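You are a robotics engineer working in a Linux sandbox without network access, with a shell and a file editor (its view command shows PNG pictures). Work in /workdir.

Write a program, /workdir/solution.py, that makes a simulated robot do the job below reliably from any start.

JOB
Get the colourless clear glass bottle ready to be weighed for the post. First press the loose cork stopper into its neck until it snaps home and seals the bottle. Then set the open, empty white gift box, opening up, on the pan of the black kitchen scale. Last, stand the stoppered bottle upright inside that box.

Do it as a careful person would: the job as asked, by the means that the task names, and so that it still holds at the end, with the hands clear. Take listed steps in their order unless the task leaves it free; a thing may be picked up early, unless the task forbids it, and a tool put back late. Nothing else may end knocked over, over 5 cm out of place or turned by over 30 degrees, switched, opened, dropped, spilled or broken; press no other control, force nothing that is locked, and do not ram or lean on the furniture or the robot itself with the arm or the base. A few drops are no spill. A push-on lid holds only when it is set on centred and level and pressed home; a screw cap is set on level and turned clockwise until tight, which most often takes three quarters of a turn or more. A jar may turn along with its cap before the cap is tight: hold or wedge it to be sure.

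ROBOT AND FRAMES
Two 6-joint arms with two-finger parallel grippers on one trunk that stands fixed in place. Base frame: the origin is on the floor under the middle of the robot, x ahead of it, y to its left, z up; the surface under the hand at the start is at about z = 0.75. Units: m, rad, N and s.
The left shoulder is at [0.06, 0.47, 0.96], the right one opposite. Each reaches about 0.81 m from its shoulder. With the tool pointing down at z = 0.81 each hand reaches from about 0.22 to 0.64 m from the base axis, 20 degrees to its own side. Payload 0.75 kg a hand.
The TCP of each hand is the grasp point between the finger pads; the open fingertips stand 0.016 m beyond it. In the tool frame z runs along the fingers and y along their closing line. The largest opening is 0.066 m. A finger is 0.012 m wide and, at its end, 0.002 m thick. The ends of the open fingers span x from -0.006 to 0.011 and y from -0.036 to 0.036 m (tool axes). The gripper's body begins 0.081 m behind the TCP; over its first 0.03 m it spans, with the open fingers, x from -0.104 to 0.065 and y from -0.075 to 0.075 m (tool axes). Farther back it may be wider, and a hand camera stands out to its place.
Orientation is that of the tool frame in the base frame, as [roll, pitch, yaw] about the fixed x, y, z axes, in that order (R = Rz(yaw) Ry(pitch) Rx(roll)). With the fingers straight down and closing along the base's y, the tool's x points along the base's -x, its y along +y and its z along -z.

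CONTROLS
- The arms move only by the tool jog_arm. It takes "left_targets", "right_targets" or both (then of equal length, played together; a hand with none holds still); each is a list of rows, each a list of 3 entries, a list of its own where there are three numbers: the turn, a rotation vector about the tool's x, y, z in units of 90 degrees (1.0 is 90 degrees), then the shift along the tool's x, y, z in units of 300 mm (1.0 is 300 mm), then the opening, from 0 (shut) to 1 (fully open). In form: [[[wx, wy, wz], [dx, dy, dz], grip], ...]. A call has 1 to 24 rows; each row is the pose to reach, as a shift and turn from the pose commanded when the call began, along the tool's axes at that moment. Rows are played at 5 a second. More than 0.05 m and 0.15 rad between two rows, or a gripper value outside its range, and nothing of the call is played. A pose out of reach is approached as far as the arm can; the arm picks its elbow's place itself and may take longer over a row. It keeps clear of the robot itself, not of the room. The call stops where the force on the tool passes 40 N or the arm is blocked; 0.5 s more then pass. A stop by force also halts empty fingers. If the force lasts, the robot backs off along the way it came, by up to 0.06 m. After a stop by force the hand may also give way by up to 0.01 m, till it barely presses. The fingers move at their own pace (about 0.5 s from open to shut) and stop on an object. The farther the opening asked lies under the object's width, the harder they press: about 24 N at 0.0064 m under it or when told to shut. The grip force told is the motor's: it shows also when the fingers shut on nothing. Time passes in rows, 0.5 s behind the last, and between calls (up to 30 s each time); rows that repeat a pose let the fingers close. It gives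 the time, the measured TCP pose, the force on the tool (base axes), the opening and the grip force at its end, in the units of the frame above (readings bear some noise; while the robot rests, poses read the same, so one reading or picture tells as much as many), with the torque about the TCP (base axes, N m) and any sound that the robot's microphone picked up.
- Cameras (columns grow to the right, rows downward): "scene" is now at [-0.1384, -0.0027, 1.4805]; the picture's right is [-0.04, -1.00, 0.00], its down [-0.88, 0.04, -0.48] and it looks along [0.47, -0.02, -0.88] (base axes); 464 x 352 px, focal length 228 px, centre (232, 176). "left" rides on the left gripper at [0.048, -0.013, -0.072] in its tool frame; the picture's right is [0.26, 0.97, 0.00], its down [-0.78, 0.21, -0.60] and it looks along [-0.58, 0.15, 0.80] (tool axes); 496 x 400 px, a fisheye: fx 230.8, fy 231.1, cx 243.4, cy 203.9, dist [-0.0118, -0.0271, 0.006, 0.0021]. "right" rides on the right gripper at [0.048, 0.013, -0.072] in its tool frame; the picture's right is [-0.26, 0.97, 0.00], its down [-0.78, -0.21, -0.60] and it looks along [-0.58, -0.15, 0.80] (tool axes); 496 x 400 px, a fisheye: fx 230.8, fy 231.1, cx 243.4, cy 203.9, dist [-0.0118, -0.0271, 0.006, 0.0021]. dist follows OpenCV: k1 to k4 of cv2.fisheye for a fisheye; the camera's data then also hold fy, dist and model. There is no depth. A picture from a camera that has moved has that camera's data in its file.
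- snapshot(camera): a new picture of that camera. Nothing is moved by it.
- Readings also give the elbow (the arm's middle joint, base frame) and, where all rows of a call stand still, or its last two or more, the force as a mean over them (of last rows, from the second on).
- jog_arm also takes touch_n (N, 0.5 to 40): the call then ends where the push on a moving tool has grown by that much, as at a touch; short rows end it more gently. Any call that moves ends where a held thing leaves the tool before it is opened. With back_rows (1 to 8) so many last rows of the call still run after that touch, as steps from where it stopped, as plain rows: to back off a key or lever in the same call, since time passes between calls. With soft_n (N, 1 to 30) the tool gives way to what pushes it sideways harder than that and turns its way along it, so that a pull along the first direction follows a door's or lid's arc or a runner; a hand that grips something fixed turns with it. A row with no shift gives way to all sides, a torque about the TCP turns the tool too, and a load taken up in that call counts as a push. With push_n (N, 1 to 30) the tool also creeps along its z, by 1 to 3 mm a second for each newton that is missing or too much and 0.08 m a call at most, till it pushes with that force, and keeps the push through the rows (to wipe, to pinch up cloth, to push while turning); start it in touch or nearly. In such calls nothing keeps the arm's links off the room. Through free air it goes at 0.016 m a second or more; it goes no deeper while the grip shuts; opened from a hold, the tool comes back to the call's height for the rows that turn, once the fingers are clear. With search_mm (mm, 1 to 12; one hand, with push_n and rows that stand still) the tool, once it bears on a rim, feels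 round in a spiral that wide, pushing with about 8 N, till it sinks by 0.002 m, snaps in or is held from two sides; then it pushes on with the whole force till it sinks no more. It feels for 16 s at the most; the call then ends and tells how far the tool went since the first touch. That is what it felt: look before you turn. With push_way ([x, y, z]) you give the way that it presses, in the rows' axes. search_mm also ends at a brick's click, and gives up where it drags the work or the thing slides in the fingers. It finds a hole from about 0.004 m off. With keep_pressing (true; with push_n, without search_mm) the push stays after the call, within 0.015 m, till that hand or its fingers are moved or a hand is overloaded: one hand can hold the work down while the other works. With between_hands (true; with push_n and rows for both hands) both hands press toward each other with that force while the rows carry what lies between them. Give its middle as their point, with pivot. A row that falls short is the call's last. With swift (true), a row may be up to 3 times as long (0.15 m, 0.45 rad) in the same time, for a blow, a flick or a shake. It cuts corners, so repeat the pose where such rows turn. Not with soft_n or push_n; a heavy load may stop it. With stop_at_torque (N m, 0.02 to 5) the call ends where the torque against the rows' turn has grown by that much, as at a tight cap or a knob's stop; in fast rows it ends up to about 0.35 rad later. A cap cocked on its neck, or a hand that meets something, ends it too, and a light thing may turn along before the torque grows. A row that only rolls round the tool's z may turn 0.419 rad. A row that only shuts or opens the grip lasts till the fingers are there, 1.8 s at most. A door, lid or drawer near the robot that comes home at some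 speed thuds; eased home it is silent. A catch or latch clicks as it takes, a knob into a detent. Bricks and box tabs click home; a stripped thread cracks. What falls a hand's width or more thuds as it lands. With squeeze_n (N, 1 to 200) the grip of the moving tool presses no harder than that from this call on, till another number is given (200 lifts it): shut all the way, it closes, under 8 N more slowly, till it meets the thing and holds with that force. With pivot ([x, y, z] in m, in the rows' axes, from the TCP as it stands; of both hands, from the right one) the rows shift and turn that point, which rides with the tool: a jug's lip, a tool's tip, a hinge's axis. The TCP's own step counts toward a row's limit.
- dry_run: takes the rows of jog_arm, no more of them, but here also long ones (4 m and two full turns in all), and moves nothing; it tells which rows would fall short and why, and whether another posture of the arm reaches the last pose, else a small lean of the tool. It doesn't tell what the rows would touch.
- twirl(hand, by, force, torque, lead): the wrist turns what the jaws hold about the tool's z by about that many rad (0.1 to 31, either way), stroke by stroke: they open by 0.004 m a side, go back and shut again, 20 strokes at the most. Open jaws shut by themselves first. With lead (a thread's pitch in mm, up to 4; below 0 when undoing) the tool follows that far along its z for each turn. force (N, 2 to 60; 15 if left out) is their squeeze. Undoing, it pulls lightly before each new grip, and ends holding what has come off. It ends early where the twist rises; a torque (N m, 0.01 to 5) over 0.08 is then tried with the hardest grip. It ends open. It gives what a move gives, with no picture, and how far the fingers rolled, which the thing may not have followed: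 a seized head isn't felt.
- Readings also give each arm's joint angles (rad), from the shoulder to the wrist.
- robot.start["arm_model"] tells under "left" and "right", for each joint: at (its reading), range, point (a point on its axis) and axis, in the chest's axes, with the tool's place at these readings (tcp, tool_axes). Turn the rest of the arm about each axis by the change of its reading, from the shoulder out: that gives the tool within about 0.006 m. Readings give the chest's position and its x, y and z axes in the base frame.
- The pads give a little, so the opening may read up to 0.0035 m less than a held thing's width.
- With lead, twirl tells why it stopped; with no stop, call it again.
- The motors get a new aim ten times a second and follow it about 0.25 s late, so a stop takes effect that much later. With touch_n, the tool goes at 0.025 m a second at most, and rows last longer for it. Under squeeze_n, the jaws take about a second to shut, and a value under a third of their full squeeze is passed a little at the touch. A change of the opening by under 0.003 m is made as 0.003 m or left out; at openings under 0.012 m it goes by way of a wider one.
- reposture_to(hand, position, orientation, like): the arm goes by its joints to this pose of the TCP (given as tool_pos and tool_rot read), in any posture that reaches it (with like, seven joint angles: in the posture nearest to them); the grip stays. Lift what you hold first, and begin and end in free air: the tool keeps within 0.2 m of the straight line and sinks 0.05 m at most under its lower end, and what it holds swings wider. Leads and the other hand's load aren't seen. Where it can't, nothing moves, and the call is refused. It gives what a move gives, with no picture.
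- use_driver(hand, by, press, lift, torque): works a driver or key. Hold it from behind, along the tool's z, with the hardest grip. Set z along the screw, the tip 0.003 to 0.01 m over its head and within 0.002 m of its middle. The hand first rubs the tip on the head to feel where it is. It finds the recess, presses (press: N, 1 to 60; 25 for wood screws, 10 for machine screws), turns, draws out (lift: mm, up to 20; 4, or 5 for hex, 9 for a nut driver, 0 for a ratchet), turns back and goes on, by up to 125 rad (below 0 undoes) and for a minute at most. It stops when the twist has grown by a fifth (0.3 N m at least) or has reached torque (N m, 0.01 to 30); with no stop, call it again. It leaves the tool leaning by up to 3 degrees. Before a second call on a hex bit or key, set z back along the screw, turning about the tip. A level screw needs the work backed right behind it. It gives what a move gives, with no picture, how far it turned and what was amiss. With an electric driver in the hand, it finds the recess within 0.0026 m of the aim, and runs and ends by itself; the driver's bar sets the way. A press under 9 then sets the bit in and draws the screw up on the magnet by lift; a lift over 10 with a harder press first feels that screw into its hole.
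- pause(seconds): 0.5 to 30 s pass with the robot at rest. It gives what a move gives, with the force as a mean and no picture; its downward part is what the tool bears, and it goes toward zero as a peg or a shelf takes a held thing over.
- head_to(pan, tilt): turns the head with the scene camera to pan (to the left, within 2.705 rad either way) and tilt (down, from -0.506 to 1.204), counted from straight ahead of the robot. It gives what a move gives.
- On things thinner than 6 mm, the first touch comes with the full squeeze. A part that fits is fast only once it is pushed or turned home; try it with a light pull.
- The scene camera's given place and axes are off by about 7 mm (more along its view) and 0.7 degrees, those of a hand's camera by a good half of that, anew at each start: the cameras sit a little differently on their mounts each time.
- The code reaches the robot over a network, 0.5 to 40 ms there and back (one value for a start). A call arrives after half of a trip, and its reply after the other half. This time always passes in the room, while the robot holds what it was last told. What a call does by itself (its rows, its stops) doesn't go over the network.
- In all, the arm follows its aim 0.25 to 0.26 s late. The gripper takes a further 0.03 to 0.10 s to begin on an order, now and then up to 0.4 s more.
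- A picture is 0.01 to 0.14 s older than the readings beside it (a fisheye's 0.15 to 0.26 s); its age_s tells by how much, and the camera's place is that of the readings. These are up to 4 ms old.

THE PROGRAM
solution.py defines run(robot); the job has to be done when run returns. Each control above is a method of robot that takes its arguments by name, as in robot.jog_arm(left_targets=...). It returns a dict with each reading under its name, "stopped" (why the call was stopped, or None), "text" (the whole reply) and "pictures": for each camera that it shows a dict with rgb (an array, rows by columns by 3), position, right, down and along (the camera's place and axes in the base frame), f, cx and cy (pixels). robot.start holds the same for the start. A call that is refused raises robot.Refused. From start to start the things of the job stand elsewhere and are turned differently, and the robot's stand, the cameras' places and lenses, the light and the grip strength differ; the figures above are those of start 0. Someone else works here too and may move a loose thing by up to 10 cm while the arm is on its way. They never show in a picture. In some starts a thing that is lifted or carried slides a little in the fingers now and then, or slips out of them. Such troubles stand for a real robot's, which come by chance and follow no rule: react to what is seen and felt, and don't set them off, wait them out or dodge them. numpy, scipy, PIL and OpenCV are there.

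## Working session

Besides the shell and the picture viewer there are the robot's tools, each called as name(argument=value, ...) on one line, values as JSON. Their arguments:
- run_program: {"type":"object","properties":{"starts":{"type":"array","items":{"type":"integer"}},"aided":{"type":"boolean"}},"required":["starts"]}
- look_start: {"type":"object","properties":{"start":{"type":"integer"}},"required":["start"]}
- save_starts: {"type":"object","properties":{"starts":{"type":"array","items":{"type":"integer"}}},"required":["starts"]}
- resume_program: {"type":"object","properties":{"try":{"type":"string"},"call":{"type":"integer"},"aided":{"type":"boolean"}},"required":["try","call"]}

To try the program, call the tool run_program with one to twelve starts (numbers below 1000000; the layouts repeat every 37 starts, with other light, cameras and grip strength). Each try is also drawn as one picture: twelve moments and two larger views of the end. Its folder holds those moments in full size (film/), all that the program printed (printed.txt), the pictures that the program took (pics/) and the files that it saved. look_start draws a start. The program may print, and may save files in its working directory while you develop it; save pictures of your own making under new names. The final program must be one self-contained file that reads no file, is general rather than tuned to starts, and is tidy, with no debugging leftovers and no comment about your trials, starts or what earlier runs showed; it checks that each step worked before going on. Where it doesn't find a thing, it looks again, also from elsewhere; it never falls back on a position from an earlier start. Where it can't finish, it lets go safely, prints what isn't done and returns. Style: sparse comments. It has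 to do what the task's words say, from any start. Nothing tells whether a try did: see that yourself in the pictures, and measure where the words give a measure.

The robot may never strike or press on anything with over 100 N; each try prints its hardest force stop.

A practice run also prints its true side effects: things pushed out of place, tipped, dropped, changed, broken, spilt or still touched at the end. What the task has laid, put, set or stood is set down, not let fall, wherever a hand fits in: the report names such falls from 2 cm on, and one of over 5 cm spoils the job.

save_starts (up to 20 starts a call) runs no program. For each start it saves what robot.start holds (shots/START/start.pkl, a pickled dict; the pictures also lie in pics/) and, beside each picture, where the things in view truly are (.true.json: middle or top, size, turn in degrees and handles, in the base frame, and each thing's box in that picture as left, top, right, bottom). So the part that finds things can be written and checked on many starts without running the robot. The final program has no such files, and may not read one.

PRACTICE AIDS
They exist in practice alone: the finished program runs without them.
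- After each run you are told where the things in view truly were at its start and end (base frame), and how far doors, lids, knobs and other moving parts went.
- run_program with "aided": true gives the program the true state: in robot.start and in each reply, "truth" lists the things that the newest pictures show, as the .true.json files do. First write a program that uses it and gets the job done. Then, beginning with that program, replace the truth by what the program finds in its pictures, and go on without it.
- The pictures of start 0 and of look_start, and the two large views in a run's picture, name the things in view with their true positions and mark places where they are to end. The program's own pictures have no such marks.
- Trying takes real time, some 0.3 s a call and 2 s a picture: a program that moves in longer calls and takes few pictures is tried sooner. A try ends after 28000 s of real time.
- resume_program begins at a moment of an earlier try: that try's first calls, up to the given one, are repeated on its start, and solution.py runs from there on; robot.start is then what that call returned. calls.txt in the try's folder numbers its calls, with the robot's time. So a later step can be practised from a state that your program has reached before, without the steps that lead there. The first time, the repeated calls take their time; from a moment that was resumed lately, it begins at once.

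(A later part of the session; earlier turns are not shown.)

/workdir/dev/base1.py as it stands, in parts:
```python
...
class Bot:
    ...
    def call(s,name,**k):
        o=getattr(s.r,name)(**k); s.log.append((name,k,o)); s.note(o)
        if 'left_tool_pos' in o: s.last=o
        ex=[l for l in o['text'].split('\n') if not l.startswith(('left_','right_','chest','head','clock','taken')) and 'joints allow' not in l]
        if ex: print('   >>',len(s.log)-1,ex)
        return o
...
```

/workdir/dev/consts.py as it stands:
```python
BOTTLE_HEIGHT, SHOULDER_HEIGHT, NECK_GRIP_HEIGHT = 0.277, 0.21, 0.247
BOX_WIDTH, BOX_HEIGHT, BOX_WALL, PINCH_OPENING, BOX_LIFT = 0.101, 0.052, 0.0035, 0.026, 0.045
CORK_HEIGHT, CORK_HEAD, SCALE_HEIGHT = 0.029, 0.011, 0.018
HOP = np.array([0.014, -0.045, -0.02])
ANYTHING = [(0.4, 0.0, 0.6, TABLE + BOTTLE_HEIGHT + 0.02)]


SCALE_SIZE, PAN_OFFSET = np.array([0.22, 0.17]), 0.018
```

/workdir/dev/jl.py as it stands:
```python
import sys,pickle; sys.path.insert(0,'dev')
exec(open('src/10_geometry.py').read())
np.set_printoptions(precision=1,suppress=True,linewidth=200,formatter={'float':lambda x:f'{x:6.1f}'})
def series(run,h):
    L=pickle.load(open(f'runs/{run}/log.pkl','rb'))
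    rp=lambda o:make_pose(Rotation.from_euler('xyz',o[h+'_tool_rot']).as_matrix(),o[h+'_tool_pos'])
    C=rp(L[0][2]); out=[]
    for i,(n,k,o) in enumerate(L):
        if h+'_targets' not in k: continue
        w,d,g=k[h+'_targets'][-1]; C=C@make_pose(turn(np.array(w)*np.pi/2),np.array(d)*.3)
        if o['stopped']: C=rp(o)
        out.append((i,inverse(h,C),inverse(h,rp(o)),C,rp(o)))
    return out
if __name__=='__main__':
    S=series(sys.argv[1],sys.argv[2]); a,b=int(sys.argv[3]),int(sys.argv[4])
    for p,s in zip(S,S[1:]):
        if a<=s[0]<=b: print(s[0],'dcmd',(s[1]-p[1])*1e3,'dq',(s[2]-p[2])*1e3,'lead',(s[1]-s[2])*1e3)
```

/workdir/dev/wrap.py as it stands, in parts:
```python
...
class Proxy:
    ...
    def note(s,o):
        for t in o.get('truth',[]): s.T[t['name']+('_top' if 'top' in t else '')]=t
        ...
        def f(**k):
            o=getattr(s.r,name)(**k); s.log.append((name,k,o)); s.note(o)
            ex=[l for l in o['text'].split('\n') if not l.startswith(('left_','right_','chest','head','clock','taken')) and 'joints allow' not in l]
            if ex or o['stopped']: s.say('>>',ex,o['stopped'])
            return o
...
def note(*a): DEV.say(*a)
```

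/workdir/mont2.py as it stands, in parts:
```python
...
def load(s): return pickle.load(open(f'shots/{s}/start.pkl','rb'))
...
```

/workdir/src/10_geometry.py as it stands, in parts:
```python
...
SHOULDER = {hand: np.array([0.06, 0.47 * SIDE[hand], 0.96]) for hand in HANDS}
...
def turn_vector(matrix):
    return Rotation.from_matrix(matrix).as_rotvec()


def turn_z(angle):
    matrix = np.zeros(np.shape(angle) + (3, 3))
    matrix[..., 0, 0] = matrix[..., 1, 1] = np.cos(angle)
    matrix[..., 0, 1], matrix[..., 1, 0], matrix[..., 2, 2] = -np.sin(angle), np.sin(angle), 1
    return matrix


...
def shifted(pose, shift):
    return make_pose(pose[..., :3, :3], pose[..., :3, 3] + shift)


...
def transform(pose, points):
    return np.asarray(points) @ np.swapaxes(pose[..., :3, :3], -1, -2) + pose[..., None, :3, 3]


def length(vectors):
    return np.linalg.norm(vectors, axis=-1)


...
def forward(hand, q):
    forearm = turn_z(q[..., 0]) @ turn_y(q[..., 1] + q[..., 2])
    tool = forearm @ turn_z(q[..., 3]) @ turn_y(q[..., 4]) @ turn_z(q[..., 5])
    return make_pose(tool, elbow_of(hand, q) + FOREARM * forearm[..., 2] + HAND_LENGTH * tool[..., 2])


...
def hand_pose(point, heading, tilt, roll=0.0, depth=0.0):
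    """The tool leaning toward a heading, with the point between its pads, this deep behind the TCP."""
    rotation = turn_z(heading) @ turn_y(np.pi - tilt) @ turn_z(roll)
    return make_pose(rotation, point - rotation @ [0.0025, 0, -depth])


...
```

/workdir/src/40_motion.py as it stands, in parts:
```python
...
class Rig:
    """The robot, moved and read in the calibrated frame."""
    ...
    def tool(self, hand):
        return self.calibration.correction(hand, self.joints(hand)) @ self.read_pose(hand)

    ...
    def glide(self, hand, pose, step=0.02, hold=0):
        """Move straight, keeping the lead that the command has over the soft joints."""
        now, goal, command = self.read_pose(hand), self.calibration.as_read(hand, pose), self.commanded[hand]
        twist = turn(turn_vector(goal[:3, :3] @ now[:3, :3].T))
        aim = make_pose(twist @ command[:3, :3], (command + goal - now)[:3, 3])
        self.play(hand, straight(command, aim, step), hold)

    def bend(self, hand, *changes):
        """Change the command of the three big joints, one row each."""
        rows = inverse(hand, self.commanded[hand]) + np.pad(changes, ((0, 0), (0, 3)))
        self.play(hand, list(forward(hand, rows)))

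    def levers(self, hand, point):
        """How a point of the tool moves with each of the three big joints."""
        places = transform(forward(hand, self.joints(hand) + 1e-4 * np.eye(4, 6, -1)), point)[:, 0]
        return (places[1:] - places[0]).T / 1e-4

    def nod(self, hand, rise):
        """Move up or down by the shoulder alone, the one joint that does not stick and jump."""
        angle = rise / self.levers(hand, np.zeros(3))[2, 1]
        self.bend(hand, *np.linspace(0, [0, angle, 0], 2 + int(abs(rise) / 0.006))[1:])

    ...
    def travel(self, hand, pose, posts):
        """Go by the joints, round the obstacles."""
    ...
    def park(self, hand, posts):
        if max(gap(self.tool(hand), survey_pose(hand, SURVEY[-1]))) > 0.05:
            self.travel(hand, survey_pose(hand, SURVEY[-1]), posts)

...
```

run_program(starts=[2,12], aided=true)

```text
start 2: the program ran to its end; ended at 138 s after 118 calls; force stops 1, the hardest at 40 N; side effects: clear bottle/cap is still touched; picture: runs/006_start2/film.png
truly, at the start (base frame, m): clear gift bottle middle [0.296, 0.019, 0.888], turned 123.0 degrees; gift box middle [0.536, 0.063, 0.776], turned -119.0 degrees; kitchen scale pan top [0.418, -0.13, 0.768], turned -90.0 degrees; gift box top [0.536, 0.063, 0.754], turned -119.0 degrees; clear gift bottle stopper middle [0.37, 0.17, 0.764], turned -90.0 degrees; kitchen scale tare button middle [0.314, -0.185, 0.769], slid to -0.0 (shut 0.0, open 0.002); kitchen scale middle [0.4, -0.13, 0.759], turned -90.0 degrees
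truly, at the end (base frame, m): clear gift bottle middle [0.296, 0.019, 0.888], turned 123.0 degrees; gift box middle [0.536, 0.063, 0.776], turned -119.0 degrees; kitchen scale pan top [0.418, -0.13, 0.768], turned -90.0 degrees; gift box top [0.536, 0.063, 0.754], turned -119.0 degrees; clear gift bottle stopper middle [0.296, 0.019, 1.025], turned -111.0 degrees; kitchen scale tare button middle [0.314, -0.185, 0.769], slid to -0.0 (shut 0.0, open 0.002); kitchen scale middle [0.4, -0.13, 0.759], turned -90.0 degrees
truly, parts that move: kitchen scale tare button slides from 0 (shut) to 2 (open) mm: -0 at the start, -0 to -0 on the way, -0 at the end; dial turns from 0 (shut) to 355 (open) degrees: 0 at the start, 0 to 0 on the way, 0 at the end
Traceback (most recent call last):
  File "solution.py", line 703, in run
    try: _run(DEV)
         ~~~~^^^^^
  File "solution.py", line 634, in run
    rig.bend(h,np.linalg.solve(rig.levers(h,tip),e)); st(h,'press',i%3==2)
    ~~~~~~~~^^^^^^^^^^^^^^^^^^^^^^^^^^^^^^^^^^^^^^^^
  File "solution.py", line 385, in bend
    self.play(hand, list(forward(hand, rows)))
    ~~~~~~~~~^^^^^^^^^^^^^^^^^^^^^^^^^^^^^^^^^
  File "solution.py", line 369, in play
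    raise Trouble(f"the {hand} arm was stopped ({self.reading['stopped'] or 'out of reach'})")
<run_path>.Trouble: the left arm was stopped (stopped in row 1 (left hand): the force on the tool passed its limit at 40 N (the readings are from after the stop); the commanded pose is now the measured one)

start 12: the program ran to its end; ended at 179 s after 152 calls; force stops 0; side effects: none; picture: runs/006_start12/film.png
truly, at the start (base frame, m): clear gift bottle middle [0.281, 0.107, 0.888], turned 98.0 degrees; gift box middle [0.5, 0.069, 0.776], turned -99.0 degrees; kitchen scale pan top [0.368, -0.13, 0.768], turned -90.0 degrees; gift box top [0.5, 0.069, 0.754], turned -99.0 degrees; clear gift bottle stopper middle [0.32, 0.17, 0.764], turned -90.0 degrees; kitchen scale tare button middle [0.264, -0.185, 0.769], slid to -0.0 (shut 0.0, open 0.002); kitchen scale middle [0.35, -0.13, 0.759], turned -90.0 degrees; dial middle [0.61, 0.205, 0.798], turned to 0.0 degrees (shut 0.0, open 355.0)
truly, at the end (base frame, m): clear gift bottle middle [0.281, 0.107, 0.888], turned 98.0 degrees; gift box middle [0.459, 0.151, 0.776], turned -100.0 degrees; kitchen scale pan top [0.368, -0.13, 0.768], turned -90.0 degrees; gift box top [0.459, 0.151, 0.754], turned -100.0 degrees; paint dish middle [0.62, 0.07, 0.767], turned -90.0 degrees; kitchen timer middle [0.61, 0.205, 0.767], turned -80.0 degrees; dial middle [0.61, 0.205, 0.798], turned to 0.0 degrees (shut 0.0, open 355.0); kitchen scale middle [0.35, -0.13, 0.759], turned -90.0 degrees; clear gift bottle stopper middle [0.281, 0.107, 1.025], turned -28.0 degrees; gold paint jar middle [0.75, 0.05, 0.785], turned -102.0 degrees; gold paint lid middle [0.75, 0.05, 0.817], turned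 -102.0 degrees; sponge middle [0.6, 0.35, 0.766]; art brush middle [0.705, 0.27, 0.755], turned -82.0 degrees; kitchen scale tare button middle [0.264, -0.185, 0.769], slid to -0.0 (shut 0.0, open 0.002); rinsing glass middle [0.85, 0.19, 0.796], turned -90.0 degrees; gem dish middle [0.858, -0.093, 0.76], turned -90.0 degrees
truly, parts that move: kitchen scale tare button slides from 0 (shut) to 2 (open) mm: -0 at the start, -0 to -0 on the way, -0 at the end; dial turns from 0 (shut) to 355 (open) degrees: 0 at the start, 0 to 0 on the way, 0 at the end
Traceback (most recent call last):
  File "solution.py", line 703, in run
    try: _run(DEV)
         ~~~~^^^^^
  File "solution.py", line 650, in run
    rig.glide(h,x@g,0.01); rig.settle(h,O,(x@g)[:3,3],0.002); st(h,'box0',True,N)
                           ~~~~~~~~~~^^^^^^^^^^^^^^^^^^^^^^^
  File "solution.py", line 404, in settle
    self.bend(hand, change + HOP, change + HOP, change, change)
    ~~~~~~~~~^^^^^^^^^^^^^^^^^^^^^^^^^^^^^^^^^^^^^^^^^^^^^^^^^^
  File "solution.py", line 385, in bend
    self.play(hand, list(forward(hand, rows)))
    ~~~~~~~~~^^^^^^^^^^^^^^^^^^^^^^^^^^^^^^^^^
  File "solution.py", line 364, in play
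    self.reading = self.robot.jog_arm(**{f"{hand}_targets": rows}, **options)
                   ~~~~~~~~~~~~~~~~~~^^^^^^^^^^^^^^^^^^^^^^^^^^^^^^^^^^^^^^^^
  File "solution.py", line 690, in f
    o=getattr(s.r,name)(**k); s.log.append((name,k,o)); s.note(o)
Refused: row 1 steps farther than a row can; nothing moved
```

```bash
cd /workdir; sed 's/, /,/g' runs/006_start2/dev.txt | cut -c1-170; echo; sed 's/, /,/g' runs/006_start12/dev.txt | cut -c1-170 | grep -v neck
```

```text
[36] calibrated 0.7285 6.3172
[36] plan left 15.0
[38] cork8 [0.3572,0.1827,0.8626] ld [-2,0,-6] F [2,0,6] 0.0659 ([0.37,0.17,0.764],0) ([0.296,0.019,0.888],0)
[40] cork4 [0.3599,0.1779,0.8149] ld [0,-2,-3] F [-7,9,5] 0.0659 ([0.37,0.17,0.764],0) ([0.296,0.019,0.888],0)
[44] cork0 [0.3709,0.1686,0.7798] ld [-5,2,-7] F [2,-2,6] 0.0659 ([0.37,0.17,0.764],0) ([0.296,0.019,0.888],0)
[46] held [0.3697,0.1684,0.7788] ld [-4,2,-6] F [2,-1,7] 0.0284 ([0.37,0.17,0.765],0) ([0.296,0.019,0.888],0)
[49] lifted [0.3575,0.1775,0.8666] ld [-1,0,8] F [10,-10,-7] 0.0284 ([0.358,0.179,0.852],2) ([0.296,0.019,0.888],0)
[51] neck [0.2955,0.0211,1.1027] ld [-1,-3,-3] F [-11,19,-13] 0.0284 ([0.299,0.024,1.088],1) ([0.296,0.019,0.888],0)
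[53] neck [0.2956,0.0192,1.1026] ld [0,-2,-2] F [-8,21,-13] 0.0284 ([0.296,0.021,1.088],1) ([0.296,0.019,0.888],0)
[55] neck [0.2956,0.0151,1.0861] ld [0,3,14] F [11,-24,10] 0.0284 ([0.297,0.019,1.072],1) ([0.296,0.019,0.888],0)
[58] hover22 [0.2948,0.0167,1.0776] ld [0,4,14] F [10,-22,9] 0.0284 ([0.296,0.02,1.063],0) ([0.296,0.019,0.888],0)
[59] hover9 [0.295,0.0185,1.0646] ld [0,3,13] F [10,-22,8] 0.0284
[64] hover [0.2945,0.0184,1.0608] ld [0,-2,-7] F [0,0,4] 0.0284 ([0.296,0.022,1.046],0) ([0.296,0.019,0.888],0)
[64] err [-0.2483,-0.4624,0.47]
[66] hover [0.2943,0.0176,1.0601] ld [0,-2,-6] F [-3,8,-2] 0.0284 ([0.296,0.021,1.046],0) ([0.296,0.019,0.888],0)
[66] err [-0.1586,0.1887,-0.1861]
[69] down [0.2945,0.0174,1.0585] ld [0,-2,-8] F [1,-1,6] 0.0284 ([0.296,0.02,1.044],0) ([0.296,0.019,0.888],0)
[71] down [0.2948,0.0168,1.0556] ld [0,-2,-8] F [-6,12,-1] 0.0284 ([0.296,0.02,1.041],1) ([0.296,0.019,0.888],0)
[73] down [0.2951,0.016,1.0498] ld [0,-2,-5] F [-4,9,-2] 0.0284 ([0.296,0.019,1.036],1) ([0.296,0.019,0.889],0)
[75] down [0.2952,0.0156,1.0488] ld [0,-2,-7] F [2,-3,7] 0.0284 ([0.296,0.019,1.035],1) ([0.296,0.019,0.889],0)
[77] down [0.2952,0.0155,1.0456] ld [1,-2,-7] F [-3,6,2] 0.0284 ([0.296,0.019,1.031],2) ([0.296,0.019,0.889],0)
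[80] open [0.2948,0.0153,1.0442] ld [1,-2,-5] F [-4,7,0] 0.0454 ([0.296,0.019,1.026],0) ([0.296,0.019,0.888],0)
[83] up [0.2932,0.0187,1.0946] ld [0,0,4] F [-3,7,-6] 0.0454 ([0.296,0.019,1.026],0) ([0.296,0.019,0.888],0)
[84] tilt 5
[86] above [0.2946,0.0189,1.0883] ld [2,-1,-3] F [-12,23,-14] 0.0454 ([0.296,0.019,1.026],0) ([0.296,0.019,0.888],0)
[92] prepress [0.2969,0.0185,1.0612] ld [-1,-3,-6] F [2,-3,6] 0.0124 ([0.296,0.019,1.026],0) ([0.296,0.019,0.888],0)
[93] press [0.2965,0.0178,1.0591] ld [-1,-2,-6] F [2,-4,7] 0.0124
[94] press [0.2965,0.0175,1.0554] ld [-1,-2,-4] F [-7,16,-7] 0.0124
[96] press [0.2968,0.0172,1.0553] ld [-1,-2,-6] F [5,-10,12] 0.0124 ([0.296,0.019,1.026],0) ([0.296,0.019,0.889],0)
[97] press [0.2966,0.0175,1.0552] ld [-1,-2,-8] F [-6,16,-3] 0.0124
[98] press [0.2967,0.0175,1.0551] ld [-1,-2,-10] F [4,-6,13] 0.0124
[99] >> ['heard: snap'] None
[100] press [0.2965,0.0177,1.0541] ld [-1,-2,-11] F [-7,17,-3] 0.0124 ([0.296,0.019,1.025],0) ([0.296,0.019,0.889],0)
[101] press [0.2965,0.0177,1.054] ld [0,-2,-13] F [-2,3,10] 0.0124
[102] press [0.2966,0.0176,1.054] ld [-1,-2,-15] F [-6,12,3] 0.0124
[104] press [0.2966,0.0176,1.054] ld [-1,-2,-17] F [4,-9,20] 0.0124 ([0.296,0.019,1.025],0) ([0.296,0.019,0.888],0)
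[105] press [0.2966,0.0176,1.054] ld [-1,-2,-19] F [-7,16,4] 0.0124
[106] press [0.2967,0.0176,1.054] ld [-1,-2,-21] F [2,-5,20] 0.0124
[108] press [0.2967,0.0177,1.054] ld [-1,-2,-23] F [-8,16,5] 0.0124 ([0.296,0.019,1.025],0) ([0.296,0.019,0.888],0)
[109] press [0.2967,0.0176,1.054] ld [-1,-2,-25] F [4,-7,24] 0.0124
[110] press [0.2967,0.0177,1.054] ld [-1,-2,-27] F [0,1,18] 0.0124
[112] press [0.2967,0.0178,1.054] ld [-1,-2,-29] F [8,-17,32] 0.0124 ([0.296,0.019,1.025],0) ([0.296,0.019,0.888],0)
[113] press [0.2966,0.0179,1.054] ld [-1,-2,-31] F [-6,12,13] 0.0124
[114] press [0.2966,0.0179,1.0539] ld [-1,-2,-33] F [2,-2,25] 0.0124
[116] press [0.2966,0.0179,1.0539] ld [-1,-2,-35] F [-6,14,15] 0.0124 ([0.296,0.019,1.025],0) ([0.296,0.019,0.888],0)
[117] press [0.2967,0.0179,1.0539] ld [-1,-2,-37] F [4,-5,30] 0.0124
[118] >> ['stops so far: 1,the hardest at 40 N','stopped in row 1 (left hand): the force on the tool passed its limit at 40 N (the readings are from after the stop); the 

[36] calibrated 0.7214 6.1318
[36] plan left 50.0
[38] cork8 [0.3546,0.2228,0.8356] ld [-2,3,-5] F [0,0,5] 0.066 ([0.32,0.17,0.764],0) ([0.281,0.107,0.888],0)
[40] cork4 [0.338,0.1992,0.805] ld [-4,3,-6] F [4,0,5] 0.066 ([0.32,0.17,0.764],0) ([0.281,0.107,0.888],0)
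[44] cork0 [0.3211,0.1723,0.7793] ld [-5,3,-6] F [3,0,4] 0.066 ([0.32,0.17,0.764],0) ([0.281,0.107,0.888],0)
[46] held [0.3208,0.1725,0.779] ld [-5,3,-6] F [0,0,4] 0.0281 ([0.323,0.168,0.765],0) ([0.281,0.107,0.888],0)
[49] lifted [0.3514,0.2224,0.8411] ld [5,2,9] F [-2,-2,-8] 0.0281 ([0.354,0.218,0.826],2) ([0.281,0.107,0.888],0)
[58] hover22 [0.2759,0.1074,1.0805] ld [0,1,3] F [4,-10,5] 0.0281 ([0.281,0.104,1.066],1) ([0.281,0.107,0.888],0)
[59] hover9 [0.275,0.1082,1.0691] ld [1,0,-1] F [3,-6,5] 0.0281
[68] hover [0.2757,0.1075,1.0618] ld [0,0,-5] F [2,0,5] 0.0281 ([0.28,0.104,1.047],0) ([0.281,0.107,0.888],0)
[68] err [0.5006,-0.7522,1.2311]
[77] hover [0.2742,0.112,1.0595] ld [1,-4,-5] F [1,1,6] 0.0281 ([0.279,0.108,1.045],1) ([0.281,0.107,0.888],0)
[77] err [-1.5114,0.8642,-1.0587]
[80] down [0.2737,0.1107,1.0563] ld [2,-4,-5] F [-3,3,2] 0.0281 ([0.278,0.107,1.042],1) ([0.281,0.107,0.889],0)
[82] down [0.274,0.1102,1.0562] ld [2,-4,-8] F [-3,6,5] 0.0281 ([0.279,0.106,1.042],1) ([0.281,0.107,0.889],0)
[84] down [0.2754,0.1079,1.0563] ld [0,-2,-11] F [-3,9,4] 0.0281 ([0.28,0.104,1.042],1) ([0.282,0.106,0.889],1)
[86] down [0.2757,0.107,1.0565] ld [1,-1,-14] F [-5,6,10] 0.0281 ([0.28,0.103,1.042],1) ([0.282,0.105,0.889],1)
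[88] down [0.2755,0.1067,1.0565] ld [1,-2,-17] F [-3,8,12] 0.0281 ([0.28,0.103,1.042],1) ([0.282,0.105,0.889],1)
[91] open [0.276,0.1057,1.0439] ld [1,-1,-5] F [-1,1,3] 0.0451 ([0.285,0.107,1.038],21) ([0.281,0.107,0.888],0)
[94] up [0.2728,0.1103,1.0883] ld [0,1,11] F [1,-1,-8] 0.0451 ([0.283,0.107,1.038],12) ([0.281,0.107,0.888],0)
[95] tilt 0
[97] above [0.281,0.1062,1.1094] ld [2,-1,-1] F [-9,15,-12] 0.0451 ([0.283,0.107,1.038],12) ([0.281,0.107,0.888],0)
[101] prepress [0.2825,0.1047,1.0796] ld [2,0,-6] F [2,-2,6] 0.0121 ([0.283,0.107,1.038],12) ([0.281,0.107,0.888],0)
[102] press [0.2827,0.1049,1.0783] ld [2,-1,-7] F [2,-2,5] 0.0121
[103] press [0.2825,0.1045,1.0749] ld [2,0,-5] F [0,1,4] 0.0121
[105] press [0.2828,0.1043,1.0731] ld [1,0,-5] F [-3,3,0] 0.0121 ([0.283,0.107,1.038],12) ([0.281,0.107,0.888],0)
[106] press [0.2828,0.1043,1.0719] ld [1,0,-6] F [0,0,4] 0.0121
[107] press [0.2827,0.1052,1.0702] ld [1,0,-6] F [1,-2,6] 0.0122
[109] press [0.2827,0.1052,1.07] ld [1,-1,-8] F [-1,2,5] 0.0122 ([0.283,0.107,1.038],12) ([0.281,0.107,0.888],0)
[110] press [0.283,0.1042,1.0639] ld [1,0,-4] F [-2,3,1] 0.0121
[111] press [0.2827,0.1041,1.0624] ld [1,0,-4] F [1,-3,6] 0.0121
[113] press [0.2828,0.1041,1.0604] ld [1,0,-4] F [-3,5,0] 0.0121 ([0.281,0.107,1.026],0) ([0.281,0.107,0.888],0)
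[114] press [0.2829,0.104,1.0595] ld [0,0,-6] F [1,-2,5] 0.0121
[115] press [0.2827,0.1042,1.057] ld [1,0,-5] F [0,0,5] 0.0121
[117] press [0.283,0.1041,1.0559] ld [0,0,-6] F [0,0,5] 0.0122 ([0.281,0.107,1.026],0) ([0.281,0.107,0.888],0)
[118] press [0.283,0.104,1.0557] ld [0,0,-8] F [2,-4,9] 0.0122
[119] press [0.2831,0.104,1.0556] ld [0,0,-10] F [0,-2,9] 0.0122
[121] press [0.2831,0.1041,1.0555] ld [0,0,-11] F [1,0,10] 0.0122 ([0.281,0.107,1.026],1) ([0.281,0.107,0.889],0)
[122] press [0.2831,0.1038,1.0553] ld [0,0,-13] F [-1,5,8] 0.0122
[123] >> ['heard: snap'] None
[123] press [0.283,0.104,1.0547] ld [0,0,-15] F [9,-12,23] 0.0122
[125] press [0.2831,0.104,1.0547] ld [-1,0,-17] F [5,-9,22] 0.0122 ([0.281,0.107,1.025],0) ([0.281,0.107,0.888],0)
[126] press [0.2831,0.1041,1.0546] ld [-1,0,-18] F [2,-4,20] 0.0122
[127] press [0.2829,0.1041,1.0546] ld [-1,0,-20] F [8,-12,29] 0.0122
[129] press [0.283,0.1041,1.0546] ld [-1,0,-22] F [4,-5,23] 0.0122 ([0.281,0.107,1.025],0) ([0.281,0.107,0.888],0)
[130] press [0.283,0.1042,1.0546] ld [-1,0,-24] F [2,-1,22] 0.0122
[131] press [0.2829,0.1042,1.0546] ld [-1,-1,-26] F [4,-3,27] 0.0122
[133] press [0.2826,0.1049,1.0546] ld [-1,-1,-28] F [-5,10,18] 0.0122 ([0.281,0.108,1.025],0) ([0.281,0.107,0.889],0)
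[134] pressed [0.2826,0.1049,1.0546] ld [-1,-1,-28] F [-5,10,18] 0.0122 ([0.281,0.108,1.025],0) ([0.281,0.107,0.889],0)
[135] relax [0.2827,0.1046,1.0549] ld [0,0,0] F [0,-2,4] 0.0122
[139] after [0.2802,0.1056,1.0808] ld [0,1,7] F [6,-13,6] 0.0655 ([0.281,0.107,1.025],0) ([0.281,0.107,0.888],0)
[143] right [-0.6428,0.0,-0.766] [array([0.5  ,0.069]),array([0.5  ,0.069]),array([ 0.368,-0.13 ])]
[145] box8 [0.4527,0.0772,0.8739] ld [0,1,-4] F [-7,-9,2] 0.066 ([0.5,0.069,0.776],0) ([0.281,0.107,0.888],0)
[149] box4 [0.4515,0.0783,0.8275] ld [3,-3,-5] F [-4,-3,2] 0.026 ([0.455,0.14,0.776],0) ([0.281,0.107,0.888],0)
```

```bash
cd /workdir
python3 dev/jl.py 006_start12 left 59 79 | sed 's/  */ /g'; python3 dev/jl.py 006_start2 left 59 72 | sed 's/  */ /g';  python3 dev/jl.py 006_start12 right 144 152 | sed 's/  */ /g'; python3 - <<'E'
import pickle
for r,i,h in (('006_start12',67,'left'),('006_start2',63,'left'),('006_start12',151,'right')):
    L=pickle.load(open(f'runs/{r}/log.pkl','rb')); print(L[i][2].get(h+'_joint angles'))
E
```

```text
59 dcmd [ 0.3 12.3 43.4 -0.4 -56.1 -4.6] dq [ 1.4 0.6 44.4 -7.6 -56.4 4.4] lead [ 1.5 3.4 3.6 -0.1 -10.3 -6.5]
60 dcmd [ 0.6 11.8 8.0 -0.0 -0.0 0.0] dq [ 1.1 0.8 12.1 15.1 -10.6 -15.1] lead [ 1.0 14.3 -0.5 -15.3 0.3 8.6]
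61 dcmd [ -3.7 9.6 1.1 -0.0 -0.0 0.0] dq [ 0.7 15.1 -0.8 -14.6 -4.1 7.9] lead [ -3.5 8.8 1.3 -0.7 4.4 0.7]
62 dcmd [ -0.8 -5.1 2.7 -0.0 -0.0 0.0] dq [ 2.8 -6.1 0.6 -1.5 1.9 7.2] lead [ -7.1 9.7 3.4 0.8 2.5 -6.5]
63 dcmd [ -3.6 0.9 1.5 -0.0 -0.0 0.0] dq [ -6.6 -3.6 2.2 -1.0 1.6 3.7] lead [ -4.1 14.3 2.7 1.8 0.9 -10.1]
64 dcmd [ 3.0 4.8 -1.5 -0.0 -0.0 0.0] dq [ 2.2 6.7 0.5 4.4 1.5 -9.0] lead [ -3.3 12.3 0.7 -2.5 -0.7 -1.2]
65 dcmd [ 0.1 -0.6 -3.8 -0.0 -0.0 0.0] dq [ -6.6 -5.8 0.0 10.2 -1.2 -11.0] lead [ 3.4 17.4 -3.0 -12.8 0.5 9.9]
66 dcmd [ 4.6 4.1 -2.3 -0.0 -0.0 0.0] dq [ 4.0 13.1 -5.2 10.2 -4.8 -11.4] lead [ 4.0 8.4 -0.2 -22.9 5.4 21.3]
67 dcmd [ -1.5 -9.5 5.0 -0.0 -0.0 0.0] dq [ -1.4 -8.6 0.9 -0.1 1.8 1.0] lead [ 4.0 7.6 3.9 -22.8 3.6 20.3]
69 dcmd [ 3.8 -9.3 11.6 -0.0 -0.0 0.0] dq [ 2.0 -15.5 19.0 -1.9 -3.0 -3.3] lead [ 5.8 13.8 -3.6 -20.9 6.6 23.6]
70 dcmd [ 2.5 5.8 -6.1 -0.0 -0.0 0.0] dq [ 3.4 4.0 -7.5 -6.4 2.6 8.0] lead [ 4.9 15.6 -2.2 -14.5 4.0 15.6]
71 dcmd [ 0.4 2.2 0.2 -0.0 -0.0 0.0] dq [ 6.8 9.0 -3.6 -9.7 -2.4 11.6] lead [ -1.5 8.8 1.7 -4.8 6.4 4.0]
72 dcmd [ -4.4 -6.9 4.7 -0.0 -0.0 0.0] dq [ -8.3 -14.7 10.7 10.0 3.2 -9.8] lead [ 2.4 16.6 -4.4 -14.8 3.2 13.8]
73 dcmd [ 1.6 8.3 -7.5 -0.0 -0.0 0.0] dq [ 3.7 14.8 -9.9 -5.8 -4.0 6.3] lead [ 0.4 10.1 -2.0 -9.0 7.2 7.5]
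74 dcmd [ -0.6 -7.3 4.4 -0.0 -0.0 0.0] dq [ 0.2 -12.6 2.1 2.2 1.6 0.1] lead [ -0.4 15.4 0.2 -11.1 5.6 7.4]
75 dcmd [ -1.4 4.7 2.3 -0.0 -0.0 0.0] dq [ 1.8 2.5 4.2 -3.9 7.4 5.5] lead [ -3.7 17.5 -1.7 -7.2 -1.8 1.9]
76 dcmd [ -2.7 5.1 -7.3 -0.0 -0.0 0.0] dq [ -3.0 0.9 -0.3 -6.6 -2.2 1.1] lead [ -3.4 21.7 -8.7 -0.5 0.4 0.8]
79 dcmd [ 0.0 7.2 0.0 -0.0 -0.0 0.0] dq [ 0.4 7.4 1.0 -13.9 -2.2 18.2] lead [ -3.8 21.5 -9.7 13.4 2.5 -17.4]
59 dcmd [ 2.1 -18.5 74.3 -0.6 -61.0 1.4] dq [ 1.7 -24.6 83.8 0.9 -70.2 -1.7] lead [ 6.3 -27.0 2.0 -8.4 -3.2 6.4]
60 dcmd [ -0.2 3.7 6.8 0.0 -0.0 -0.0] dq [ 5.0 -36.0 10.4 -1.2 -3.7 5.6] lead [ 1.0 12.8 -1.6 -7.1 0.5 0.8]
61 dcmd [ -4.6 34.2 4.6 0.0 -0.0 -0.0] dq [ -2.9 37.7 -2.4 -3.4 4.5 0.9] lead [ -0.7 9.3 5.3 -3.7 -4.0 -0.0]
62 dcmd [ -0.3 3.5 -3.3 0.0 -0.0 -0.0] dq [ -2.2 2.1 0.1 4.2 0.2 -1.9] lead [ 1.3 10.6 1.9 -7.9 -4.1 1.9]
63 dcmd [ 0.1 1.9 -4.1 0.0 -0.0 -0.0] dq [ 0.2 -0.8 -1.1 -2.1 -4.4 2.4] lead [ 1.2 13.3 -1.2 -5.8 0.3 -0.5]
65 dcmd [ -1.0 3.2 -3.3 0.0 -0.0 -0.0] dq [ -0.2 3.8 -3.9 -2.1 2.0 0.2] lead [ 0.5 12.7 -0.6 -3.7 -1.7 -0.7]
68 dcmd [ 0.0 5.8 0.0 0.0 -0.0 -0.0] dq [ 0.3 3.7 -1.0 -0.4 1.4 0.4] lead [ 0.2 14.8 0.4 -3.3 -3.1 -1.0]
70 dcmd [ 0.0 5.8 0.0 0.0 -0.0 -0.0] dq [ -0.7 5.7 0.3 1.8 -0.8 -1.1] lead [ 0.9 14.9 0.1 -5.1 -2.2 0.1]
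72 dcmd [ 0.0 5.8 -0.0 0.0 -0.0 -0.0] dq [ 0.1 9.3 3.4 -0.8 -2.8 -0.1] lead [ 0.7 11.4 -3.3 -4.3 0.6 0.2]
144 dcmd [ 785.6 1025.4 -619.2 58.3 -787.5 370.3] dq [ 794.3 995.0 -635.7 44.9 -776.2 384.0] lead [ 3.3 7.0 1.3 -0.9 -11.1 0.1]
146 dcmd [ 3.3 65.5 26.3 48.7 -82.5 -65.6] dq [ 3.4 61.5 23.0 46.7 -85.1 -61.8] lead [ 3.2 11.0 4.6 1.1 -8.5 -3.6]
147 dcmd [ 0.4 1.6 7.6 0.0 -0.0 -0.0] dq [ 8.0 3.6 9.5 2.5 -3.2 -7.4] lead [ -4.5 9.0 2.6 -1.4 -5.3 3.8]
148 dcmd [ -7.5 -2.5 0.1 0.0 -0.0 -0.0] dq [ -6.6 -2.0 6.3 2.0 -6.1 0.9] lead [ -5.4 8.5 -3.5 -3.4 0.8 2.9]
150 dcmd [ -1.4 71.9 -9.1 48.5 -48.7 -62.6] dq [ -4.1 40.6 -10.8 55.2 -41.2 -59.7] lead [ -2.6 39.8 -1.7 -10.0 -6.6 -0.0]
151 dcmd [ 0.7 30.9 1.6 -0.0 0.0 0.0] dq [ -1.2 65.8 -11.8 -8.0 -0.8 -1.3] lead [ -0.7 4.9 11.6 -2.0 -5.8 1.3]
[1.035, -0.271, 0.0, 2.093, -0.007, 0.422, 0.072]
[1.117, 0.361, 0.0, 1.096, -0.049, 1.398, 0.084]
[0.831, 1.054, 0.0, 0.956, 0.66, 0.616, -1.014]
```

```bash
cd /workdir; cat > dev/e5.py <<'E'
def run(robot):
    rig=Rig(robot); r=np.radians; h='left'; rng=np.random.default_rng(1); tip=np.array([0.01,0,0.03])
    rig.park('right',ANYTHING)
    for rad,tilt in ((0.42,50),(0.42,20),(0.52,30)):
        p=SHOULDER[h]+rad*turn_z(-0.25)[:,0]; p[2]=1.06
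        P=hand_pose(p,-0.25,r(tilt)); rig.travel(h,shifted(P,0.08*Z),ANYTHING)
        for v in 'abcd':
            res=[]
            for k in range(4):
                rig.glide(h,shifted(P,np.r_[rng.normal(0,.01,2),0.04])); rig.glide(h,P,0.01)
                goal=transform(P,tip)[0]+np.r_[rng.normal(0,.001,2),0]
                def err():
                    L=rig.levers(h,tip); e=goal-transform(rig.tool(h),tip)[0]
                    return np.linalg.solve(L,e),length(e-L[:,1]*e[2]/L[2,1]),e[2]
                c,_,_=err(); rig.bend(h,c+HOP,c+HOP,c,c)
                for i in range(12):
                    c,d,ez=err()
                    if d<0.0005 and abs(ez)<0.003: break
                    if v=='a': c=c*(0.6 if d<0.002 else 1); rig.bend(h,c+HOP,c+HOP,c,c)
                    if v=='b': H=HOP*[1,0,1]*(np.abs(c)>[0.0008,0,0.0016]); c=c*[.7,1,.7]; rig.bend(h,c+H,c)
                    if v=='c': rig.bend(h,c*[1,0.5,1])
                    if v=='d': rig.bend(h,np.clip(c*[.5,.5,.5]+np.sign(c)*[.0005,0,.001]*(np.abs(c)>[0.0006,0,0.0012]),-1,1))
                z=rig.tool(h)[2,3]; rig.nod(h,-0.007); res.append((i,round(d*1e3,1),round(err()[1]*1e3,1),round((z-rig.tool(h)[2,3])*1e3)))
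            note(rad,tilt,v,' '.join('%d:%.1f>%.1f(%d)'%x for x in res))
E
cat src/10_geometry.py src/20_views.py dev/consts.py src/40_motion.py src/50_plans.py dev/e5.py dev/wrap.py > solution.py
```

```text
(no output)
```

run_program(starts=[12], aided=true)

```text
start 12: the program ran to its end; ended at 513 s after 514 calls; force stops 0; side effects: none; picture: runs/007_start12/film.png
truly, at the start (base frame, m): clear gift bottle middle [0.281, 0.107, 0.888], turned 98.0 degrees; gift box middle [0.5, 0.069, 0.776], turned -99.0 degrees; kitchen scale pan top [0.368, -0.13, 0.768], turned -90.0 degrees; gift box top [0.5, 0.069, 0.754], turned -99.0 degrees; clear gift bottle stopper middle [0.32, 0.17, 0.764], turned -90.0 degrees; kitchen scale tare button middle [0.264, -0.185, 0.769], slid to -0.0 (shut 0.0, open 0.002); kitchen scale middle [0.35, -0.13, 0.759], turned -90.0 degrees; dial middle [0.61, 0.205, 0.798], turned to 0.0 degrees (shut 0.0, open 355.0)
truly, at the end (base frame, m): clear gift bottle middle [0.281, 0.107, 0.888], turned 98.0 degrees; gift box middle [0.5, 0.069, 0.776], turned -99.0 degrees; kitchen scale pan top [0.368, -0.13, 0.768], turned -90.0 degrees; gift box top [0.5, 0.069, 0.754], turned -99.0 degrees; sponge middle [0.6, 0.35, 0.766]; dial middle [0.61, 0.205, 0.798], turned to 0.0 degrees (shut 0.0, open 355.0); kitchen timer middle [0.61, 0.205, 0.767], turned -80.0 degrees; art brush middle [0.705, 0.27, 0.755], turned -82.0 degrees; foam brush middle [0.83, 0.36, 0.825], turned -90.0 degrees; brush pot middle [0.83, 0.34, 0.799], turned -90.0 degrees; paint dish middle [0.62, 0.07, 0.767], turned -90.0 degrees; silver rhinestone strip middle [0.552, -0.37, 0.751], its own corners [[0.446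, -0.333, 0.751], [0.442, -0.348, 0.751], [0.661, -0.399, 0.751], [0.665, -0.384, 0.751]], 100% lying open; clear gift bottle stopper middle [0.32, 0.17, 0.764], turned -90.0 degrees; gold paint lid middle [0.75, 0.05, 0.817], turned -102.0 degrees; kitchen scale tare button middle [0.264, -0.185, 0.769], slid to -0.0 (shut 0.0, open 0.002); rinsing glass middle [0.85, 0.19, 0.796], turned -90.0 degrees
truly, parts that move: kitchen scale tare button slides from 0 (shut) to 2 (open) mm: -0 at the start, -0 to -0 on the way, -0 at the end; dial turns from 0 (shut) to 355 (open) degrees: 0 at the start, 0 to 0 on the way, 0 at the end
```

```bash
cd /workdir; cat runs/007_start12/dev.txt
```

```text
[40] 0.42 50 a 2:0.3>0.8(7) 2:0.4>2.6(7) 11:1.8>1.4(6) 6:0.4>1.9(7)
[78] 0.42 50 b 4:0.1>1.3(5) 11:1.1>1.3(0) 2:0.2>1.7(6) 4:0.0>2.0(5)
[140] 0.42 50 c 11:0.9>0.8(2) 11:0.3>1.7(4) 11:0.4>1.3(2) 11:1.5>1.0(1)
[186] 0.42 50 d 11:0.8>1.8(3) 6:0.4>0.6(5) 6:0.5>1.7(4) 6:0.3>1.4(7)
[226] 0.42 20 a 3:0.3>0.8(8) 11:1.1>2.2(8) 3:0.3>1.2(8) 5:0.5>1.0(5)
[258] 0.42 20 b 2:0.4>2.2(8) 6:0.5>1.2(1) 4:0.2>1.7(5) 4:0.4>1.2(5)
[290] 0.42 20 c 2:0.4>1.8(8) 6:0.2>0.7(6) 4:0.2>0.7(6) 4:0.3>1.0(6)
[331] 0.42 20 d 11:0.5>1.5(3) 7:0.2>0.1(6) 2:0.5>1.7(7) 5:0.3>0.9(7)
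[366] 0.52 30 a 7:0.3>0.4(7) 5:0.4>0.7(9) 1:0.4>3.0(8) 5:0.5>1.5(8)
[413] 0.52 30 b 10:0.3>0.6(1) 8:0.4>0.8(0) 5:0.4>1.4(6) 8:0.3>0.4(0)
[465] 0.52 30 c 4:0.3>1.0(6) 11:1.1>0.9(0) 8:0.5>1.3(7) 11:0.9>1.4(2)
[514] 0.52 30 d 3:0.5>1.0(4) 6:0.3>1.4(4) 11:1.0>1.1(4) 11:0.8>1.4(3)
```

```bash
cd /workdir; ls -l --time-style=full-iso runs/007_start12 solution.py | cut -c30-110; python3 - <<'E'
import sys; sys.argv=['x']; __name__='x'
exec(open('dev/jl.py').read())
np.set_printoptions(formatter={'float':lambda x:f'{x:4.0f}'})
S=series('007_start12','left'); n=0
L=pickle.load(open('runs/007_start12/log.pkl','rb'))
J=lambda i:np.delete(L[i][2]['left_joint angles'],2)*[-1,1,1,-1,1,-1]
for p,s in zip(S,S[1:]):
    d=(s[1]-p[1])*1e3
    if abs(d[0])+abs(d[2])<1e-3 and d[1]>10:
        n+=1
        if n%2==0: print(s[0],'lead0',(p[1]-J(p[0]))*1e3,'dq',(J(s[0])-J(p[0]))*1e3,'lead1',(s[1]-J(s[0]))*1e3)
E
```

```text
5 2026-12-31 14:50:11.659291800 +0000 solution.py



083 1970-01-01 00:00:00.000000000 +0000 calls.txt
828 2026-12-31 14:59:50.174528990 +0000 dev.txt
096 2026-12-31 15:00:06.702529780 +0000 film
019 1970-01-01 00:00:00.000000000 +0000 film.png
214 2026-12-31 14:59:50.202528991 +0000 log.pkl
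096 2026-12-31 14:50:36.375774930 +0000 pics
  0 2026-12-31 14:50:36.354282908 +0000 printed.txt
095 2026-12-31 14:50:36.084329196 +0000 solution.py
14 lead0 [ -16    8    2   45    3  -40] dq [  -7   13    5   22   -2  -23] lead1 [  -9   11   -3   23    5  -17]
40 lead0 [ -12    7    8   31   -2  -28] dq [  -3   12    7    0   -3   -5] lead1 [  -9   12    1   31    1  -23]
64 lead0 [  -9  -10   -4   23    3  -16] dq [  -2    0    0   -5    0    5] lead1 [  -7    6   -4   28    3  -21]
78 lead0 [  -9    4   -1   28    2  -22] dq [   0   10    0  -16    0   17] lead1 [  -9   11   -1   44    2  -39]
109 lead0 [  -3    1    2   23    2  -12] dq [   0    6    5    0    0    0] lead1 [  -3   12   -3   23    2  -12]
140 lead0 [  -3   -2   -7   22   -1  -15] dq [   0    4    0   -6   -4    3] lead1 [  -3   11   -7   28    3  -18]
166 lead0 [  -6    3   -4   21   -2  -13] dq [   0   12    0   -5   -2    5] lead1 [  -6    8   -4   26    0  -18]
186 lead0 [  -9    8   -9   26   -0  -24] dq [   0   18    0  -16   -2    7] lead1 [  -9    6   -9   42    2  -31]
210 lead0 [ -11    9    1   18    1  -12] dq [   0   21    0    0    0   -2] lead1 [ -11    5    1   18    1  -10]
226 lead0 [ -12    4   10   17   -7  -10] dq [  -2   12    2    1   -4   -1] lead1 [ -10    9    8   16   -3   -9]
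242 lead0 [ -10  -18    6   13    0   -6] dq [   0    0    2   -2    0    5] lead1 [ -10   -1    4   15    0  -11]
258 lead0 [ -11   -0    8   15   -2   -7] dq [  -2   10    0    0    0    2] lead1 [  -9    6    8   15   -2   -9]
274 lead0 [ -11    2    1   16   -2  -13] dq [   0   14    0    1    0    0] lead1 [ -11    4    1   15   -2  -13]
290 lead0 [  -5    2   -2   14   -5  -12] dq [   2   16   -2    2   -2   -6] lead1 [  -7    2    0   12   -3   -6]
316 lead0 [  -8    2   -0   14   -3   -8] dq [   0   14    0    0    0    0] lead1 [  -8    5   -0   14   -3   -8]
331 lead0 [  -9    2   -4   15   -0  -12] dq [   0   19   -3    0    0    0] lead1 [  -9   -0   -1   15   -0  -12]
352 lead0 [ -10    6    4   17   -0   -7] dq [   0   16    1    0    0    1] lead1 [ -10    3    3   17   -0   -8]
366 lead0 [  -8    9   -2   15    2   -8] dq [  -1   16    0    4    3   -3] lead1 [  -7    7   -2   11   -1   -5]
392 lead0 [  -9  -21    4   18    1   -6] dq [  -2    0    0    4    2   -1] lead1 [  -7   -7    4   14   -1   -5]
413 lead0 [  -7  -19    8   13   -1   -3] dq [   0    0    2    0    0    0] lead1 [  -7   -5    6   13   -1   -3]
437 lead0 [  -7  -11    3   13   -7   -7] dq [   0    0    0   -2   -3    0] lead1 [  -7    3    3   15   -4   -7]
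465 lead0 [  -7   -6    8   19    1   -8] dq [   0    1    5    1   -2    0] lead1 [  -7    6    3   18    3   -8]
482 lead0 [  -5    1   -0   19   -8   -9] dq [   2   11    1    0  -12    0] lead1 [  -7    4   -1   19    4   -9]
514 lead0 [ -10   -5   -1   21    3  -14] dq [  -4    5    0    5    2   -3] lead1 [  -6    3   -1   16    1  -11]
```

```bash
cd /workdir; cat > /tmp/t.py <<'E'
import pickle
exec(open('src/10_geometry.py').read())
np.set_printoptions(precision=2,suppress=True,linewidth=200)
L=pickle.load(open('runs/007_start12/log.pkl','rb'))
print(L[0][2]['arm_model']['left'])
O=[o for n,k,o in L[3:] if 'left_tool_pos' in o]
Q=np.array([np.delete(o['left_joint angles'],2)*[-1,1,1,-1,1,-1] for o in O]); P=np.array([o['left_tool_pos'] for o in O]); R=Rotation.from_euler('xyz',[o['left_tool_rot'] for o in O]).as_matrix()
F=forward('left',Q); d=(P-F[:,:3,3])*1e3; a=turn_vector(R@np.swapaxes(F[:,:3,:3],1,2))*1e3
for i in range(262,278): print(i,np.round((Q[i]-Q[i-1])*1e3),(P[i]-P[i-1])*1e3,d[i],a[i])
print(d[200:320].std(0),a[200:320].std(0),d[10:170].std(0),d[340:].std(0))
E
python3 /tmp/t.py | cut -c1-1100
```

```text
{'at': [0.87493, 0.15603, 0.0, 1.12329, -0.00279, 1.87361, 0.87301], 'range': [[-3.05433, 3.05433], [-1.81514, 1.22173], [0.0, 0.0], [0.03491, 3.10669], [-3.05433, 3.05433], [-1.8326, 2.19911], [-3.05433, 3.05433]], 'point': [[0.06, 0.47, -0.048], [0.06, 0.47, 0.0], [0.06, 0.47, 0.0], [0.1276, 0.3891, 0.2871], [0.2504, 0.242, 0.3446], [0.3118, 0.1685, 0.3733], [0.3113, 0.1696, 0.2686]], 'axis': [[0.0, 0.0, -1.0], [0.7675, 0.6411, 0.0], [0.0, 0.0, 0.0], [0.7675, 0.6411, 0.0], [-0.6141, 0.7351, -0.2873], [0.7669, 0.6417, 0.0027], [0.0052, -0.0104, 0.9999]], 'slides': [False, False, False, False, False, False, False], 'tcp': [0.3109, 0.1706, 0.1736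], 'tool_axes': [[-1.0, 0.0001, 0.0044], [0.0002, 0.9999, 0.0104], [-0.0044, 0.0104, -0.9999]]}
262 [ 21.  -2. -96.  -6. 124.  23.] [-3.1  8.8 27.6] [-0.06 -0.03  0.56] [-0.25 -1.39 -0.35]
263 [ -14.   -7.   81.   -2. -120.  -14.] [  5.1  -7.2 -18.7] [-0.04  0.41  0.7 ] [ 0.71 -1.61  2.28]
264 [  2. -23.   7.   2.  -4.  -4.] [-2.6  1.1  6.9] [ 0.06 -0.42  0.23] [-1.73 -1.01 -0.15]
265 [-4.  9.  5.  0. -3.  0.] [ 0.  -1.4 -5. ] [-0.08 -0.05  0.65] [-0.16 -2.44  0.57]
266 [ 0.  7.  0.  0.  0. -1.] [ 0.5 -0.2 -3.2] [-0.29 -0.07  0.39] [-1.13 -0.13 -1.07]
267 [0. 3. 0. 0. 0. 0.] [ 0.5 -0.2 -1.4] [-0.09 -0.19  0.26] [-1.13 -0.13 -1.06]
268 [0. 4. 0. 0. 0. 1.] [ 0.4  0.3 -1.4] [-0.08  0.21  0.54] [ 0.37 -0.51  0.56]
269 [2. 2. 0. 0. 0. 2.] [ 0.3  0.3 -0.4] [-0.18 -0.26  0.98] [-0.78 -2.28  0.44]
270 [ 0.  1. -2.  0.  0.  0.] [ 0.7 -0.2 -0.6] [ 0.03 -0.34  0.07] [-0.29 -0.34  0.44]
271 [ 0. 14.  0.  1.  0.  0.] [ 1.4  0.1 -5.6] [ 0.07 -0.09  0.39] [-0.36 -1.35  0.89]
272 [  12.   28. -180.   -1.  141.   12.] [10.4  2.6 44.8] [-0.03  0.01  0.68] [-1.54 -1.06 -0.76]
273 [ -14.  -14.  166.    0. -136.  -14.] [ -7.6  -4.4 -46.3] [-0.03 -0.09  0.07] [0.66 0.45 0.57]
274 [ -7. -59.  11.   0.  -4.  -3.] [-8.2 -1.1 21.3] [-0.21 -0.19  0.19] [-2.23  0.15  0.31]
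275 [ 2. 10. 12. -2. -3. -2.] [-0.2  0.8 -7.9] [ 0.11 -0.01  0.72] [-0.8  -1.26  1.06]
276 [ 0.  9.  0.  2.  0. -3.] [ 1.2  0.1 -4.1] [ 0.31 -0.04  0.4 ] [-0.87 -1.26  1.67]
277 [0. 5. 0. 1. 0. 0.] [ 0.6  0.4 -2. ] [0.38 0.31 0.5 ] [-0.29 -2.43  1.4 ]
[0.19 0.29 0.34] [0.82 1.19 0.99] [0.19 0.26 0.39] [0.22 0.32 0.4 ]
```

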